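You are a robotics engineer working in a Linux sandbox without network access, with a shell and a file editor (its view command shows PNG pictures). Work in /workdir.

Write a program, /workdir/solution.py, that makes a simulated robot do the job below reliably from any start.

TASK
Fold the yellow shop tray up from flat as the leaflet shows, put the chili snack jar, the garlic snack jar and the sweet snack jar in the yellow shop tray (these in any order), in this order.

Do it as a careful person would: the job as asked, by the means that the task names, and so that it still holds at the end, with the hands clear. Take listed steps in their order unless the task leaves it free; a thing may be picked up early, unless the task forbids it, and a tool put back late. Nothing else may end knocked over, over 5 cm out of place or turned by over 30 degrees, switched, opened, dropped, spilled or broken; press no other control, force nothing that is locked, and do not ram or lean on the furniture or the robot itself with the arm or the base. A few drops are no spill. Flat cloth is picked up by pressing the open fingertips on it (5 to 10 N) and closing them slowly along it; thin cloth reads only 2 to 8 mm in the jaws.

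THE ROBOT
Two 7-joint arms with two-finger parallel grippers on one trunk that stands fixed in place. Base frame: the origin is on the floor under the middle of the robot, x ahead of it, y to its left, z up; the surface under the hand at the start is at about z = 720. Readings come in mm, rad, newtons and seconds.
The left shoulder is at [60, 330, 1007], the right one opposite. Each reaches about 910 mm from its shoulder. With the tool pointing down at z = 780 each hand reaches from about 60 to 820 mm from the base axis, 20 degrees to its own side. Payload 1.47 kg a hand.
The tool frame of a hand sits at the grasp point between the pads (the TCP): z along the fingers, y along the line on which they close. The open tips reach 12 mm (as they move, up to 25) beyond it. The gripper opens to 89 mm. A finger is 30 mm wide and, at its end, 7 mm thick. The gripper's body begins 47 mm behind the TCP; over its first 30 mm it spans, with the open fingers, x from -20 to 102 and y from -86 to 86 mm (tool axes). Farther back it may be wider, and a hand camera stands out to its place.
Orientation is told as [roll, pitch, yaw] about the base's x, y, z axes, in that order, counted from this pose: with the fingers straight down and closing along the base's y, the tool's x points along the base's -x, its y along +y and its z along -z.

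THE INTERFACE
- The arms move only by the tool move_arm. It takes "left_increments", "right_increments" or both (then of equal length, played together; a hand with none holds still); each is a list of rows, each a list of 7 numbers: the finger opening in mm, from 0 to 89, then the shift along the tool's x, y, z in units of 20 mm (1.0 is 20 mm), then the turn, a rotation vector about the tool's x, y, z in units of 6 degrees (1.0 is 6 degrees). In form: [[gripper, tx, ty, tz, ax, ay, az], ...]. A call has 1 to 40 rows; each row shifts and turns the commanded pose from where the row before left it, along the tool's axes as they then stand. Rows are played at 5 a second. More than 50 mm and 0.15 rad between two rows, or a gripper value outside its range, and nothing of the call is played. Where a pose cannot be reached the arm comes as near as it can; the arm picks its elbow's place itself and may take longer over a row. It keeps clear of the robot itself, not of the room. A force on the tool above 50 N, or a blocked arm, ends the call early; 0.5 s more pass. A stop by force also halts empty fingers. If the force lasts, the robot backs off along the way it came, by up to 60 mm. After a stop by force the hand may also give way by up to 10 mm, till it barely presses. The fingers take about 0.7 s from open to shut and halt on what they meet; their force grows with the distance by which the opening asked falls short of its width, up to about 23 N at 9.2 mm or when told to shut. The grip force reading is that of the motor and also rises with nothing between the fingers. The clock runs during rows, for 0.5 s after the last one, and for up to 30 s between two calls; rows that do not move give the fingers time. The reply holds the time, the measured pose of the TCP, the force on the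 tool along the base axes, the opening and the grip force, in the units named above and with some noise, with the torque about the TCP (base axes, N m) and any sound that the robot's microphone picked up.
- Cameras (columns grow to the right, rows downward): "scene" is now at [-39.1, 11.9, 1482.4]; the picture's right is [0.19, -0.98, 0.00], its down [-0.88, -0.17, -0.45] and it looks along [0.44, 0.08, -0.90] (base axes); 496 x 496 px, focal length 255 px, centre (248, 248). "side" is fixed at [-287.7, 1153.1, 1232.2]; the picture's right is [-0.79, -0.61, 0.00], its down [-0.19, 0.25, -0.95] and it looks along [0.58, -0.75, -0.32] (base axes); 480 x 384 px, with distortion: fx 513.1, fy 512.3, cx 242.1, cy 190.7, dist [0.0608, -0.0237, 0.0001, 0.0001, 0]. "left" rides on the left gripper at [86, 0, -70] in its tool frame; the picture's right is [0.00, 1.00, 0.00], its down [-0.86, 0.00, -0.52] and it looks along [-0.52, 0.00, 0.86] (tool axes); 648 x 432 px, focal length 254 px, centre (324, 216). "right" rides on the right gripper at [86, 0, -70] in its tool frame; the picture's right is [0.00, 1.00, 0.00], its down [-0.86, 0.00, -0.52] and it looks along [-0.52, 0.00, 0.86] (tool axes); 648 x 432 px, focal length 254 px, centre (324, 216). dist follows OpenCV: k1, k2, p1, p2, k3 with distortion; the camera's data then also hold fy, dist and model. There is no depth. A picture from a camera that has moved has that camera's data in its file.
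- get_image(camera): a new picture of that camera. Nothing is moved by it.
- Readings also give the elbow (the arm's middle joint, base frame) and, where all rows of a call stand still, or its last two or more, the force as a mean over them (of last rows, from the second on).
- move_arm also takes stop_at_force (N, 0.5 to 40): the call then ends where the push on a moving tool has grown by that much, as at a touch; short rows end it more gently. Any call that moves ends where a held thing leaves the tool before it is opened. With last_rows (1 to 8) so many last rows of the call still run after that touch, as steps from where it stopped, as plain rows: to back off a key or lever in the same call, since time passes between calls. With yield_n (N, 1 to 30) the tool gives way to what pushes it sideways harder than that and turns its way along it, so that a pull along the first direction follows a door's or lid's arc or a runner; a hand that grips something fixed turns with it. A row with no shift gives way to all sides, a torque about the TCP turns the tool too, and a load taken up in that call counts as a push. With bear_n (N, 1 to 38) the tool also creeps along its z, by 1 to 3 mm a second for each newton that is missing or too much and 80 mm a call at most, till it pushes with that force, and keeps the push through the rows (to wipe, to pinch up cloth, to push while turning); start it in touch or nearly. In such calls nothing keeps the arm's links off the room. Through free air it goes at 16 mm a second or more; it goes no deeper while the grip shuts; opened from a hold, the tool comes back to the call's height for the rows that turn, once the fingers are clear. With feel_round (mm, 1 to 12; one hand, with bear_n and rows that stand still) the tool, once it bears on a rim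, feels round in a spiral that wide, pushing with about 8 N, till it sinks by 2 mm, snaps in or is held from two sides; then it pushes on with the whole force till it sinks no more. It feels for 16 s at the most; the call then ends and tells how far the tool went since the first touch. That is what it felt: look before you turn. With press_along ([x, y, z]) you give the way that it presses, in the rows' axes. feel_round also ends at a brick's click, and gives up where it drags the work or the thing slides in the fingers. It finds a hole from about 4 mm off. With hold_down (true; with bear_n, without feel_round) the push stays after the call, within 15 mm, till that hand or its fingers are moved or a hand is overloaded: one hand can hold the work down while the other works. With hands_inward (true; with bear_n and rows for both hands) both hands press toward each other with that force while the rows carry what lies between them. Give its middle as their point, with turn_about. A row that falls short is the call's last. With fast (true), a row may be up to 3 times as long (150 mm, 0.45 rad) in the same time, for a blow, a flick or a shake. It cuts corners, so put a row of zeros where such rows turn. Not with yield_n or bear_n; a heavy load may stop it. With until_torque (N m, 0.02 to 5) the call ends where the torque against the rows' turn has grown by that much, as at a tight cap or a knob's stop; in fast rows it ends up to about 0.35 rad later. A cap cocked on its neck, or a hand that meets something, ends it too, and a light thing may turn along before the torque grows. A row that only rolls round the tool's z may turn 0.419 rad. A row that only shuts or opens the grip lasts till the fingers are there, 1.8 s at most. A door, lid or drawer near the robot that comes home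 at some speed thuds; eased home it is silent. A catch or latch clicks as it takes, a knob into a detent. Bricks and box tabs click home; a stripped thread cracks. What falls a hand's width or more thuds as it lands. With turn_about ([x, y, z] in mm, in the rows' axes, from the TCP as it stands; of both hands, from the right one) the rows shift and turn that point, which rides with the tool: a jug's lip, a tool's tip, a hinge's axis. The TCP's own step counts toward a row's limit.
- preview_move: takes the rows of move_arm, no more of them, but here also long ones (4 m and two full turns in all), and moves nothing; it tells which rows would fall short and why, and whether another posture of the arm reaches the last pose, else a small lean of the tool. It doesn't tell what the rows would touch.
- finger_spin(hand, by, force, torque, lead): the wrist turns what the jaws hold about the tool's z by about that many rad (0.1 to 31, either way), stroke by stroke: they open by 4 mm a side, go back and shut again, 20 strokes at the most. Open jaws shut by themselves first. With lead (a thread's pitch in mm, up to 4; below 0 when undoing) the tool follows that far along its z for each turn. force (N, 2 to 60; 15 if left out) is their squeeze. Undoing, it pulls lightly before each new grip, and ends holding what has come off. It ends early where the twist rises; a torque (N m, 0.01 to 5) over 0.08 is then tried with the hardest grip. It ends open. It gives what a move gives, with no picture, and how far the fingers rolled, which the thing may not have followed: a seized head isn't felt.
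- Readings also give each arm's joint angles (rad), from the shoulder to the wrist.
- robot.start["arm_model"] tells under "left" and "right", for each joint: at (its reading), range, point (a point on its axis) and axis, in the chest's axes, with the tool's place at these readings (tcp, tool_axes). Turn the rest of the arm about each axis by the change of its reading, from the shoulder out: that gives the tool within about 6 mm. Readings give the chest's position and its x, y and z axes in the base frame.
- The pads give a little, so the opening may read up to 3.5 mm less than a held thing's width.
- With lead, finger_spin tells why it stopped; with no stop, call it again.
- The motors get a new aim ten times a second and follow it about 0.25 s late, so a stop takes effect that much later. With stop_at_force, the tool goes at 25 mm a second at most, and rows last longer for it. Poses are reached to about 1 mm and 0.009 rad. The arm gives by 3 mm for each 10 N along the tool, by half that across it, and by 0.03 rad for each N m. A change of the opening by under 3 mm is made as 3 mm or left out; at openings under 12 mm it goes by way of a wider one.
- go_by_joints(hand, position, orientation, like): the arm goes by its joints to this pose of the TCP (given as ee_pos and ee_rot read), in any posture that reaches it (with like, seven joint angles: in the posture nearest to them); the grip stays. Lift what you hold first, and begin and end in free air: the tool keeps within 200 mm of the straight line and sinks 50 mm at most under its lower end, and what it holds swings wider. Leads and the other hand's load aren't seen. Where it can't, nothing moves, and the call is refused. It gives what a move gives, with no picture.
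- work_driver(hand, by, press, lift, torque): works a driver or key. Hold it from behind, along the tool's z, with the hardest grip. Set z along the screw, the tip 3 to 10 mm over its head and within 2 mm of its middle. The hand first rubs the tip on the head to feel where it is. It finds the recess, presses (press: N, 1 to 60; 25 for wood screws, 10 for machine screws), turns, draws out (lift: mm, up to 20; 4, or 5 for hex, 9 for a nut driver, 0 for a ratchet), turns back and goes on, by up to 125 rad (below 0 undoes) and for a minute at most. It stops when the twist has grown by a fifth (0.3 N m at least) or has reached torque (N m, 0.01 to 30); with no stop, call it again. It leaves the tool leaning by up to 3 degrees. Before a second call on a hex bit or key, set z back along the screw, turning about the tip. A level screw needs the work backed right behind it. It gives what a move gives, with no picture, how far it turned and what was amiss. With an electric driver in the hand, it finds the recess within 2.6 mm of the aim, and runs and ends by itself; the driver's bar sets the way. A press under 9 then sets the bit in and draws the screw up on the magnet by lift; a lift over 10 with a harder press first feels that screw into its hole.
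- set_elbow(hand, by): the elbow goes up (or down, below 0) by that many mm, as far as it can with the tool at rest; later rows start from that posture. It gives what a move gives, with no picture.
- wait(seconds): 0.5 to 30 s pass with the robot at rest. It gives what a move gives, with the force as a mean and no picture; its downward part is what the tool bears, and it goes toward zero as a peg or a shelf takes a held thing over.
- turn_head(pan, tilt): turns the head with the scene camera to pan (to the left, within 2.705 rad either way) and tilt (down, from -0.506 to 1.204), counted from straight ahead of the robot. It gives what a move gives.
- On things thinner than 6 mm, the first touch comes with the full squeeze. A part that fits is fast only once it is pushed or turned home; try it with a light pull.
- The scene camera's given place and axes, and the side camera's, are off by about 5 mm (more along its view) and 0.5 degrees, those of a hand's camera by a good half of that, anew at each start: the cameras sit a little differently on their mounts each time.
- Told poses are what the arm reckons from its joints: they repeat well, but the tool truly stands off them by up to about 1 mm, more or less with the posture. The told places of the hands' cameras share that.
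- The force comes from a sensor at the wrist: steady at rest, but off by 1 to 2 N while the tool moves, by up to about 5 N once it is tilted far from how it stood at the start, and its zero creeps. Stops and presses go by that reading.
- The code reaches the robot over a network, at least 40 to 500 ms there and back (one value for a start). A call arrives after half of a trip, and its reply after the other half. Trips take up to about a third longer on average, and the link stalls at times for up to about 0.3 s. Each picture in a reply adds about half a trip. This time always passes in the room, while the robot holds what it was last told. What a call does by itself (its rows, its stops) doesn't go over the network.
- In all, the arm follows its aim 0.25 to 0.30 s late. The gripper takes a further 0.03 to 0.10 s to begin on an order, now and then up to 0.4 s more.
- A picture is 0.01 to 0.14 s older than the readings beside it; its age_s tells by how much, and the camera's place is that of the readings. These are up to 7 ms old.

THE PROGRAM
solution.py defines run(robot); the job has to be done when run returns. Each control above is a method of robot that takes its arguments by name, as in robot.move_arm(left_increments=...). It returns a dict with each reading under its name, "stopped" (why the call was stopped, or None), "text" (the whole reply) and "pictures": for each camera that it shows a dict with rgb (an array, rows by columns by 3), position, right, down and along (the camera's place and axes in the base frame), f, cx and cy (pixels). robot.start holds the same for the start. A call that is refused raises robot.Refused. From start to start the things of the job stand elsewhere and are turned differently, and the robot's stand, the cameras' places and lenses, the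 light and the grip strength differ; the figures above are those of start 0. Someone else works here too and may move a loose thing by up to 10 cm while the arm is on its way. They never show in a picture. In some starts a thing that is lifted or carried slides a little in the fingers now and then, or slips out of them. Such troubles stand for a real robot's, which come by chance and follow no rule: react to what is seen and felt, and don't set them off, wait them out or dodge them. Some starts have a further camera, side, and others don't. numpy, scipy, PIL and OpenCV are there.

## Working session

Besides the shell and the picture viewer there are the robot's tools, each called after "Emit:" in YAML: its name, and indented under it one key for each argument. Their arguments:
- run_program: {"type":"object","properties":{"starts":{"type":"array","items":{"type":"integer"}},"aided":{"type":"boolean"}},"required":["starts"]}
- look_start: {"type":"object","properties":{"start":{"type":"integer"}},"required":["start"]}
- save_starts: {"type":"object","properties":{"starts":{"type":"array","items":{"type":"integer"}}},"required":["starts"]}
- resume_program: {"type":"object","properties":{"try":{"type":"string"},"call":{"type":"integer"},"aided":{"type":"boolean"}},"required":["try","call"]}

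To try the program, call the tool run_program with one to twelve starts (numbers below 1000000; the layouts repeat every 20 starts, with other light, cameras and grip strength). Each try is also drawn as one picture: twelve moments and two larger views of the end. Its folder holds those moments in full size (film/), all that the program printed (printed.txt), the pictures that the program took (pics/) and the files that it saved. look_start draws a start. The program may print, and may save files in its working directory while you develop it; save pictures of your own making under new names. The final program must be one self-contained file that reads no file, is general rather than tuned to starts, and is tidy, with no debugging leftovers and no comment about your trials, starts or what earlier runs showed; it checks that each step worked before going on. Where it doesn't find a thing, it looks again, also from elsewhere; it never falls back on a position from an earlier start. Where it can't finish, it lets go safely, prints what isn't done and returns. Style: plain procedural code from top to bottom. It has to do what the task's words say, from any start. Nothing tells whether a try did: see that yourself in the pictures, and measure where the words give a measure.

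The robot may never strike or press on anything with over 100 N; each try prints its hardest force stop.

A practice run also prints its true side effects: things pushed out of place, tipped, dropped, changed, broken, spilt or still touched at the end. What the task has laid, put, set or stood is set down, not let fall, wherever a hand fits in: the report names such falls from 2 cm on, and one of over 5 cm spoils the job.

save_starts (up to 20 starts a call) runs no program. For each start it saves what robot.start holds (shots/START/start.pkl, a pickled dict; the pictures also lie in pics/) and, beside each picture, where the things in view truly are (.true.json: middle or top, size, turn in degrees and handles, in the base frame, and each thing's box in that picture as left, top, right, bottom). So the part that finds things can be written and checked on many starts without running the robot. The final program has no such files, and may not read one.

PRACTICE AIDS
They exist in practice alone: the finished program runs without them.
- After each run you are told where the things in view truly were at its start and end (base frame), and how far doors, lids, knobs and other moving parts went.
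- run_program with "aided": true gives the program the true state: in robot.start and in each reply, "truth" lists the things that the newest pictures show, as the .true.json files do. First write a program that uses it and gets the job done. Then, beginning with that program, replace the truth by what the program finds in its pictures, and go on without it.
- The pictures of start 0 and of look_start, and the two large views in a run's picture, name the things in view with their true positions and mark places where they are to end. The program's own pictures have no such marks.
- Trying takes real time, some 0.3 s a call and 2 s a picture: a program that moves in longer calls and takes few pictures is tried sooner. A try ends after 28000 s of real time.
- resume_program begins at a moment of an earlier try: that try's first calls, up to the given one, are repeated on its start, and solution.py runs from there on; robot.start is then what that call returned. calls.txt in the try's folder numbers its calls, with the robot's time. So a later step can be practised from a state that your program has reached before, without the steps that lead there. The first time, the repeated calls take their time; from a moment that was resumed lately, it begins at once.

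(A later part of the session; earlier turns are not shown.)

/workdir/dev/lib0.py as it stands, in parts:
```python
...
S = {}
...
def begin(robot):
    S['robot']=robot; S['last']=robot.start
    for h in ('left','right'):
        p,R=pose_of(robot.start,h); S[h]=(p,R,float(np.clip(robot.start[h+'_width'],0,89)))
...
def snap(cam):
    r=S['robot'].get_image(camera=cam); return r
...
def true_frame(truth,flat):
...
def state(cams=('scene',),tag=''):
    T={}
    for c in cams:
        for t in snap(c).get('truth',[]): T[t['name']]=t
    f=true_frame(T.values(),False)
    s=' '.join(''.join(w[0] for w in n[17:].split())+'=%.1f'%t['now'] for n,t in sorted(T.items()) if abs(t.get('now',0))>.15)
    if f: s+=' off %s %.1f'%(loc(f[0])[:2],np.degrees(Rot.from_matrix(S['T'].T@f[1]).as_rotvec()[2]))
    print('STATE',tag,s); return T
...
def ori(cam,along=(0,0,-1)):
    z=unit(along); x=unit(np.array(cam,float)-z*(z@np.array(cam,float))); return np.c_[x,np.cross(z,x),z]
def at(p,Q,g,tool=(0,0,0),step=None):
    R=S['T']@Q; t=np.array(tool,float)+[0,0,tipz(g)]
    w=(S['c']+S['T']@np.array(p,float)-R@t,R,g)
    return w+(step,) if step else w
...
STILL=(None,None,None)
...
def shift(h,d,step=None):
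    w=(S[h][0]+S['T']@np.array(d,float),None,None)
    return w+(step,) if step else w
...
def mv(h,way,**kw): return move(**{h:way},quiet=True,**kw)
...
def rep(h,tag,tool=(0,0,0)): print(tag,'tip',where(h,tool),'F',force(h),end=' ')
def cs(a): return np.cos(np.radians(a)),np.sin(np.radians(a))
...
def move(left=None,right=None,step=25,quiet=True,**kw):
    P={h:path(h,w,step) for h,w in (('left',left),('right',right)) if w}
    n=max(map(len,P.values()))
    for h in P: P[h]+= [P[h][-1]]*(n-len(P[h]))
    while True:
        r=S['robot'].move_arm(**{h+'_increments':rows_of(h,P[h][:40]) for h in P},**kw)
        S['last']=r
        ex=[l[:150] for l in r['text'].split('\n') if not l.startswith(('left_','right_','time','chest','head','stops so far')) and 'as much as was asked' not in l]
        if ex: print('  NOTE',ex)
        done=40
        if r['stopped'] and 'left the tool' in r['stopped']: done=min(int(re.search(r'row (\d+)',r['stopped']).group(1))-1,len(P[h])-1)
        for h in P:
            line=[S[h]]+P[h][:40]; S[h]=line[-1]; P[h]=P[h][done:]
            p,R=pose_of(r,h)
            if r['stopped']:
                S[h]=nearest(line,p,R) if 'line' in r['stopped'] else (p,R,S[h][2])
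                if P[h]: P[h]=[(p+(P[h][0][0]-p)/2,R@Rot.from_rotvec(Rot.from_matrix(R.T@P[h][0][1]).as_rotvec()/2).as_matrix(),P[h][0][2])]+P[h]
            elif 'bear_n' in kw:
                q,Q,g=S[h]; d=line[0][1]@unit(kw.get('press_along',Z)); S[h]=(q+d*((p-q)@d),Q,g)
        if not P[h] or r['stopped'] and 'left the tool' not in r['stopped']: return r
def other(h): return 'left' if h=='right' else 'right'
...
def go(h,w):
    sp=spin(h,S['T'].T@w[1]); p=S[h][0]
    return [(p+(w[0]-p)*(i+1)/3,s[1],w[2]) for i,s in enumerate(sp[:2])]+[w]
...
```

Emit:
resume_program:
  try: "023_start1"
  call: 65
  aided: true

```text
start 1: the program ran to its end; ended at 218 s after 48 calls; force stops 0; side effects: shop tray is still touched; shop tray right inner is still touched; picture: runs/025_start1/film.png
truly, at the start (base frame, mm): yellow shop tray middle [503.0, 183.0, 721.0], turned -84.0 degrees; chili snack jar middle [553.0, -129.0, 758.0], turned -83.0 degrees; yellow shop tray inside top [507.0, 183.0, 723.0], turned -84.0 degrees; garlic snack jar middle [466.0, -139.0, 758.0], turned -83.0 degrees; sweet snack jar middle [378.0, -150.0, 758.0], turned -83.0 degrees; jar board middle [466.0, -139.0, 726.0], turned -83.0 degrees; yellow shop tray right inner wall middle [522.0, -11.0, 721.0], turned to -0.0 degrees (shut 90.0, open 0.0); yellow shop tray right wall top middle [519.0, 19.0, 721.0], turned to -0.0 degrees (shut 90.0, open 0.0); yellow shop tray front wall middle [421.0, 175.0, 721.0], turned to -0.0 degrees (shut 90.0, open 0.0); yellow shop tray right front ear middle [435.0, 46.0, 721.0], turned to 0.0 degrees (shut 90.0, open 0.0); yellow shop tray left front ear middle [409.0, 304.0, 721.0], turned to -0.0 degrees (shut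 90.0, open 0.0); yellow shop tray right outer wall middle [516.0, 48.0, 721.0], turned to 0.0 degrees (shut 90.0, open 0.0); yellow shop tray left outer wall middle [490.0, 317.0, 721.0], turned to 0.0 degrees (shut 90.0, open 0.0); yellow shop tray left wall top middle [487.0, 347.0, 721.0], turned to -0.0 degrees (shut 90.0, open 0.0); yellow shop tray back wall middle [586.0, 191.0, 721.0], turned to -0.0 degrees (shut 90.0, open 0.0); yellow shop tray left inner wall middle [485.0, 376.0, 721.0], turned to -0.0 degrees (shut 90.0, open 0.0)
truly, at the end (base frame, mm): yellow shop tray middle [409.0, 206.0, 721.0], turned -89.0 degrees; chili snack jar middle [553.0, -129.0, 758.0], turned -83.0 degrees; yellow shop tray inside top [413.0, 206.0, 723.0], turned -89.0 degrees; garlic snack jar middle [466.0, -139.0, 758.0], turned -83.0 degrees; sweet snack jar middle [378.0, -150.0, 758.0], turned -83.0 degrees; yellow shop tray left back ear middle [445.0, 313.0, 752.0], turned to 87.8 degrees (shut 90.0, open 0.0); yellow shop tray right inner wall middle [413.0, 61.0, 799.0], turned to 4.9 degrees (shut 90.0, open 0.0); yellow shop tray left front ear middle [366.0, 310.0, 753.0], turned to 88.9 degrees (shut 90.0, open 0.0); yellow shop tray left outer wall middle [406.0, 341.0, 722.0], turned to 0.0 degrees (shut 90.0, open 0.0); yellow shop tray back wall middle [472.0, 208.0, 747.0], turned to 76.5 degrees (shut 90.0, open 0.0); yellow shop tray right wall top middle [412.0, 71.0, 771.0], turned to 5.6 degrees (shut 90.0, open 0.0); yellow shop tray left wall top middle [405.0, 371.0, 722.0], turned to 0.0 degrees (shut 90.0, open 0.0); yellow shop tray front wall middle [345.0, 204.0, 747.0], turned to 72.7 degrees (shut 90.0, open 0.0); yellow shop tray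 right outer wall middle [412.0, 85.0, 745.0], turned to 61.1 degrees (shut 90.0, open 0.0); yellow shop tray right back ear middle [450.0, 102.0, 752.0], turned to 88.9 degrees (shut 90.0, open 0.0); yellow shop tray right front ear middle [371.0, 100.0, 753.0], turned to 88.7 degrees (shut 90.0, open 0.0)
truly, parts that move: yellow shop tray right inner wall turns from 90 (shut) to 0 (open) degrees: -0 at the start, -0 to 12.6 on the way, 4.9 at the end; yellow shop tray right wall top turns from 90 (shut) to 0 (open) degrees: -0 at the start, -0 to 13.7 on the way, 5.6 at the end; yellow shop tray front wall turns from 90 (shut) to 0 (open) degrees: -0 at the start, -0 to 75.8 on the way, 72.7 at the end; yellow shop tray right front ear turns from 90 (shut) to 0 (open) degrees: 0 at the start, -0.5 to 154.8 on the way, 88.7 at the end; yellow shop tray left front ear turns from 90 (shut) to 0 (open) degrees: -0 at the start, -0.5 to 154.9 on the way, 88.9 at the end; yellow shop tray right outer wall turns from 90 (shut) to 0 (open) degrees: 0 at the start, 0 to 62.9 on the way, 61.1 at the end; yellow shop tray left outer wall turns from 90 (shut) to 0 (open) degrees: 0 at the start, 0 to 0 on the way, 0 at the end; yellow shop tray left wall top turns from 90 (shut) to 0 (open) degrees: -0 at the start, -0 to -0 on the way, 0 at the end
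low a turn about the tool's z of: [3.316, -3.665]"]
  NOTE ["left joints allow a turn about the tool's z of: [4.014, -3.665]"]
press left [-65.3  20.4   2.5] [-1.8 -3.2 32.7] 168.4
STATE  bw=77.2 fw=72.6 lbe=87.8 lfe=89.0 rbe=-1.2 rfe=-0.5 rwt=0.5 off [ 0.2 -0.6] 0.2
[  50.   19.   -1.  112.    1.   49. -134.] [ 23.  10. -13. 150.   6.  20.   6.]
  NOTE ["right joints allow a turn about the tool's z of: [5.934, -1.396]"]
  NOTE ["right joints allow a turn about the tool's z of: [5.934, -1.396]"]
ear tip [ 79.3 -28.3  14.2] F [0.6 0.6 0.5] STATE  bw=77.2 fw=73.0 lbe=87.8 lfe=89.0 rbe=-1.2 rfe=154.8 rwt=0.5 off [ 0.2 -0. ] -0.1
  NOTE ["right joints allow a turn about the tool's z of: [5.934, -0.873]"]
STATE  bw=77.2 fw=72.7 lbe=87.8 lfe=88.9 rbe=-1.2 rfe=88.7 rwt=0.5 off [ 0.2 -0. ] -0.1
  CLOSE 13
  NOTE ["right joints allow a turn about the tool's z of: [5.934, -1.222]"]
  NOTE ["right joints allow a turn about the tool's z of: [5.934, -1.222]"]
ear tip [79.3 27.7 13.7] F [ 0.7 -0.6  0.3] STATE  bw=76.7 fw=72.7 lbe=87.8 lfe=88.9 rbe=154.8 rfe=88.7 rwt=0.5 off [0.2 0.2] -0.1
  CLOSE 13
  NOTE ["right joints allow a turn about the tool's z of: [6.109, -1.222]"]
STATE  bw=76.6 fw=72.7 lbe=87.8 lfe=88.9 rbe=88.9 rfe=88.7 rwt=0.5 off [0.2 0.4] -0.1
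  NOTE ["right joints allow a turn about the tool's z of: [4.712, -2.094]"]
  NOTE ["right joints allow a turn about the tool's z of: [4.712, -2.967]"]
  NOTE ["right joints allow a turn about the tool's z of: [4.712, -2.967]"]
table tip [226.2 -30.1   0.5] F [ 0.4 -0.3  0.1]   NOTE ["right joints allow a turn about the tool's z of: [4.538, -2.967]"]
in tip [222.1 -29.9   1.8] F [4.5 0.6 0.1] 
  NOTE ["right joints allow a turn about the tool's z of: [4.712, -2.967]"]
two tip [221.8  28.    2.9] F [ 5.   0.6 -0.2] STATE  bw=76.6 fw=72.7 lbe=87.8 lfe=88.9 riw=1.9 row=3.4 rwt=2.3 off [0.2 0.4] -0.1
  NOTE ["right joints allow a turn about the tool's z of: [4.538, -2.269]"]
30 tip [204.4  -0.7  49.2] F [ 3.3 -1.2  0.4] STATE  bw=76.6 fw=72.7 lbe=87.8 lfe=88.9 rbe=88.9 rfe=88.7 riw=12.6 row=17.6 rwt=13.7 off [0.2 0.4] -0.1
  NOTE ["right joints allow a turn about the tool's z of: [4.538, -2.269]"]
70 tip [145.4   0.1  99.3] F [ 1.6 -0.4 -0.1] STATE  bw=76.5 fw=72.7 lbe=87.8 lfe=88.9 rbe=88.9 rfe=88.7 riw=8.1 row=62.9 rwt=8.9 off [0.2 0.6] -0.3
  NOTE ["right joints allow a turn about the tool's z of: [4.538, -2.269]"]
STATE  bw=76.5 fw=72.7 lbe=87.8 lfe=88.9 rbe=88.9 rfe=88.7 riw=4.9 row=61.2 rwt=5.6 off [0.2 0.6] -0.3
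```

```bash
cd /workdir && sed -i "s/'stops so far')) and/'stops so far','left joints','right joints')) and/" dev/lib0.py; tail -3 runs/025_start1/calls.txt; cat >> dev/lib0.py <<'E'
def roll(h,v=-12):
    Q=ori(-Y); g=54; o=other(h)
    def A(u,w,g,st=8): return at([u+g/2,v,w],Q,g,step=st)
    def P(c,r,a): return A(c[0]+r*cs(a)[0]+13,c[1]+r*cs(a)[1]-7,g)
    def st(t): rep(h,t); print(S['last'][h+'_width'],end=' '); state((h,o))
    mv(h,go(h,A(232,120,0,25))+[A(232,35,0,20)])
    mv(h,[A(108+102*cs(a)[0]+20,102*cs(a)[1]-6,0) for a in (35,45,55,65)]+[P((108,1.5),102,75),P((108,1.5),102,90)]); st('up')
    for a in (115,140,160):
        mv(h,[P((104,56),46,a-10),P((104,56),46,a)]); st(a)
    for u,w,k in ((64,52,54),(68,38,48),(76,26,38),(86,16,26)):
        mv(h,[A(u,w,k,4)]); st(w)
    mv(h,[A(97,12,14,3),A(105,10,0,2),STILL,STILL,STILL]); st('shut')
    mv(h,[A(90,10,30),STILL,STILL,A(90,90,30,20)]); st('open')
E
cat > dev/e21.py <<'E'
def run(robot):
    begin(robot)
    S['c'],S['T']=true_frame(snap('right')['truth'],False)
    mv('right',[shift('right',[60,0,-30]),shift('right',[70,0,30])]); state(('right',))
    roll('right')
E
cat dev/lib0.py dev/e21.py > solution.py
```

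```text
111 213.2 s get_image
112 218.2 s move_arm
113 218.3 s get_image
```

Emit:
resume_program:
  try: "025_start1"
  call: 113
  aided: true

```text
start 1: the program ran to its end; ended at 247 s after 34 calls; force stops 0; side effects: shop tray is still touched; picture: runs/026_start1/film.png
truly, at the start (base frame, mm): yellow shop tray middle [503.0, 183.0, 721.0], turned -84.0 degrees; chili snack jar middle [553.0, -129.0, 758.0], turned -83.0 degrees; yellow shop tray inside top [507.0, 183.0, 723.0], turned -84.0 degrees; garlic snack jar middle [466.0, -139.0, 758.0], turned -83.0 degrees; sweet snack jar middle [378.0, -150.0, 758.0], turned -83.0 degrees; jar board middle [466.0, -139.0, 726.0], turned -83.0 degrees; yellow shop tray right inner wall middle [522.0, -11.0, 721.0], turned to -0.0 degrees (shut 90.0, open 0.0); yellow shop tray right wall top middle [519.0, 19.0, 721.0], turned to -0.0 degrees (shut 90.0, open 0.0); yellow shop tray front wall middle [421.0, 175.0, 721.0], turned to -0.0 degrees (shut 90.0, open 0.0); yellow shop tray right front ear middle [435.0, 46.0, 721.0], turned to 0.0 degrees (shut 90.0, open 0.0); yellow shop tray left front ear middle [409.0, 304.0, 721.0], turned to -0.0 degrees (shut 90.0, open 0.0); yellow shop tray right outer wall middle [516.0, 48.0, 721.0], turned to 0.0 degrees (shut 90.0, open 0.0); yellow shop tray left outer wall middle [490.0, 317.0, 721.0], turned to 0.0 degrees (shut 90.0, open 0.0); yellow shop tray left wall top middle [487.0, 347.0, 721.0], turned to -0.0 degrees (shut 90.0, open 0.0); yellow shop tray back wall middle [586.0, 191.0, 721.0], turned to -0.0 degrees (shut 90.0, open 0.0); yellow shop tray left inner wall middle [485.0, 376.0, 721.0], turned to -0.0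 degrees (shut 90.0, open 0.0)
truly, at the end (base frame, mm): yellow shop tray middle [409.0, 206.0, 721.0], turned -89.0 degrees; chili snack jar middle [553.0, -129.0, 758.0], turned -83.0 degrees; yellow shop tray inside top [413.0, 206.0, 723.0], turned -89.0 degrees; garlic snack jar middle [466.0, -139.0, 758.0], turned -83.0 degrees; sweet snack jar middle [378.0, -150.0, 758.0], turned -83.0 degrees; yellow shop tray left back ear middle [445.0, 313.0, 752.0], turned to 87.8 degrees (shut 90.0, open 0.0); yellow shop tray right inner wall middle [412.0, 87.0, 786.0], turned to 61.9 degrees (shut 90.0, open 0.0); yellow shop tray left front ear middle [367.0, 310.0, 752.0], turned to 88.9 degrees (shut 90.0, open 0.0); yellow shop tray right wall top middle [413.0, 66.0, 768.0], turned to 29.9 degrees (shut 90.0, open 0.0); yellow shop tray left outer wall middle [406.0, 341.0, 722.0], turned to 0.0 degrees (shut 90.0, open 0.0); yellow shop tray back wall middle [472.0, 207.0, 747.0], turned to 76.6 degrees (shut 90.0, open 0.0); yellow shop tray right front ear middle [373.0, 99.0, 752.0], turned to 86.5 degrees (shut 90.0, open 0.0); yellow shop tray right outer wall middle [412.0, 82.0, 743.0], turned to 53.5 degrees (shut 90.0, open 0.0); yellow shop tray right back ear middle [450.0, 101.0, 752.0], turned to 88.9 degrees (shut 90.0, open 0.0); yellow shop tray left wall top middle [405.0, 371.0, 722.0], turned to 0.0 degrees (shut 90.0, open 0.0); yellow shop tray front wall middle [346.0, 204.0, 747.0], turned to 74.7 degrees (shut 90.0, open 0.0)
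truly, parts that move: yellow shop tray right inner wall turns from 90 (shut) to 0 (open) degrees: -0 at the start, -0 to 109.3 on the way, 61.9 at the end; yellow shop tray right wall top turns from 90 (shut) to 0 (open) degrees: -0 at the start, -0 to 58.6 on the way, 29.9 at the end; yellow shop tray front wall turns from 90 (shut) to 0 (open) degrees: -0 at the start, -0 to 75.8 on the way, 74.7 at the end; yellow shop tray right front ear turns from 90 (shut) to 0 (open) degrees: 0 at the start, -0.5 to 154.8 on the way, 86.5 at the end; yellow shop tray left front ear turns from 90 (shut) to 0 (open) degrees: -0 at the start, -0.5 to 154.9 on the way, 88.9 at the end; yellow shop tray right outer wall turns from 90 (shut) to 0 (open) degrees: 0 at the start, 0 to 94.8 on the way, 53.5 at the end; yellow shop tray left outer wall turns from 90 (shut) to 0 (open) degrees: 0 at the start, 0 to 0 on the way, 0 at the end; yellow shop tray left wall top turns from 90 (shut) to 0 (open) degrees: -0 at the start, -0 to -0 on the way, 0 at the end
STATE  bw=76.5 fw=72.7 lbe=87.8 lfe=88.9 rbe=88.9 riw=1.1 row=30.6 rwt=1.0 off [0. 0.] 0.0
up tip [149.1 -12.5  96.1] F [ 1.3  0.2 -0.1] 54.0 STATE  bw=76.5 fw=72.7 lbe=87.8 lfe=88.9 rbe=88.9 rfe=88.7 riw=5.8 row=85.3 rwt=6.5 off [0. 0.] 0.0
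115 tip [125.3 -11.9  90.3] F [2.4 0.8 1.1] 54.0 STATE  bw=76.5 fw=72.7 lbe=87.8 lfe=88.9 rbe=107.0 rfe=103.3 riw=10.9 row=94.1 rwt=12.9 off [0. 0.] 0.0
140 tip [108.8 -12.1  80. ] F [1.6 0.6 2.8] 54.5 STATE  bw=76.5 fw=72.7 lbe=87.8 lfe=88.9 rbe=111.4 rfe=105.8 riw=13.4 row=94.8 rwt=31.8 off [0. 0.] 0.0
160 tip [100.4 -12.2  66.3] F [1.2 0.7 2.8] 54.5 STATE  bw=76.5 fw=73.0 lbe=87.8 lfe=88.9 rbe=111.4 rfe=108.7 riw=13.4 row=94.7 rwt=56.9 off [0. 0.] 0.0
52 tip [ 89.4 -12.2  54.7] F [0.6 0.9 3.8] 55.5 STATE  bw=76.5 fw=73.3 lbe=87.8 lfe=88.9 rbe=111.5 rfe=109.5 riw=24.7 row=94.7 rwt=58.6 off [0. 0.] 0.0
38 tip [ 89.6 -12.3  41.5] F [-0.4  0.3  4.9] 49.2 STATE  bw=76.4 fw=72.2 lbe=87.8 lfe=88.9 rbe=96.4 rfe=98.5 riw=70.7 row=91.8 rwt=43.8 off [0. 0.] 0.0
26 tip [ 90.6 -12.2  36.3] F [ 1.7 -3.1 15.7] 41.5 STATE  bw=76.4 fw=72.2 lbe=87.8 lfe=88.9 rbe=93.5 rfe=94.1 riw=95.7 row=91.0 rwt=34.7 off [0. 0.] 0.0
16 tip [ 92.1 -12.2  35. ] F [ 5.  -8.  30.6] 38.5 STATE  bw=76.4 fw=72.7 lbe=87.8 lfe=88.9 rbe=92.4 rfe=92.5 riw=105.6 row=90.7 rwt=30.2 off [0. 0.] 0.0
shut tip [ 93.2 -12.2  33.1] F [-0.7 -7.7 34.1] 38.8 STATE  bw=76.4 fw=73.7 lbe=87.8 lfe=88.9 rbe=89.5 rfe=89.2 riw=109.3 row=89.2 rwt=31.7 off [0. 0.] 0.0
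open tip [105.5 -12.7  89.7] F [ 0.4 -0.1  0. ] 29.5 STATE  bw=76.6 fw=74.7 lbe=87.8 lfe=88.9 rbe=88.9 rfe=86.5 riw=61.9 row=53.5 rwt=29.9 off [0. 0.] 0.0
```

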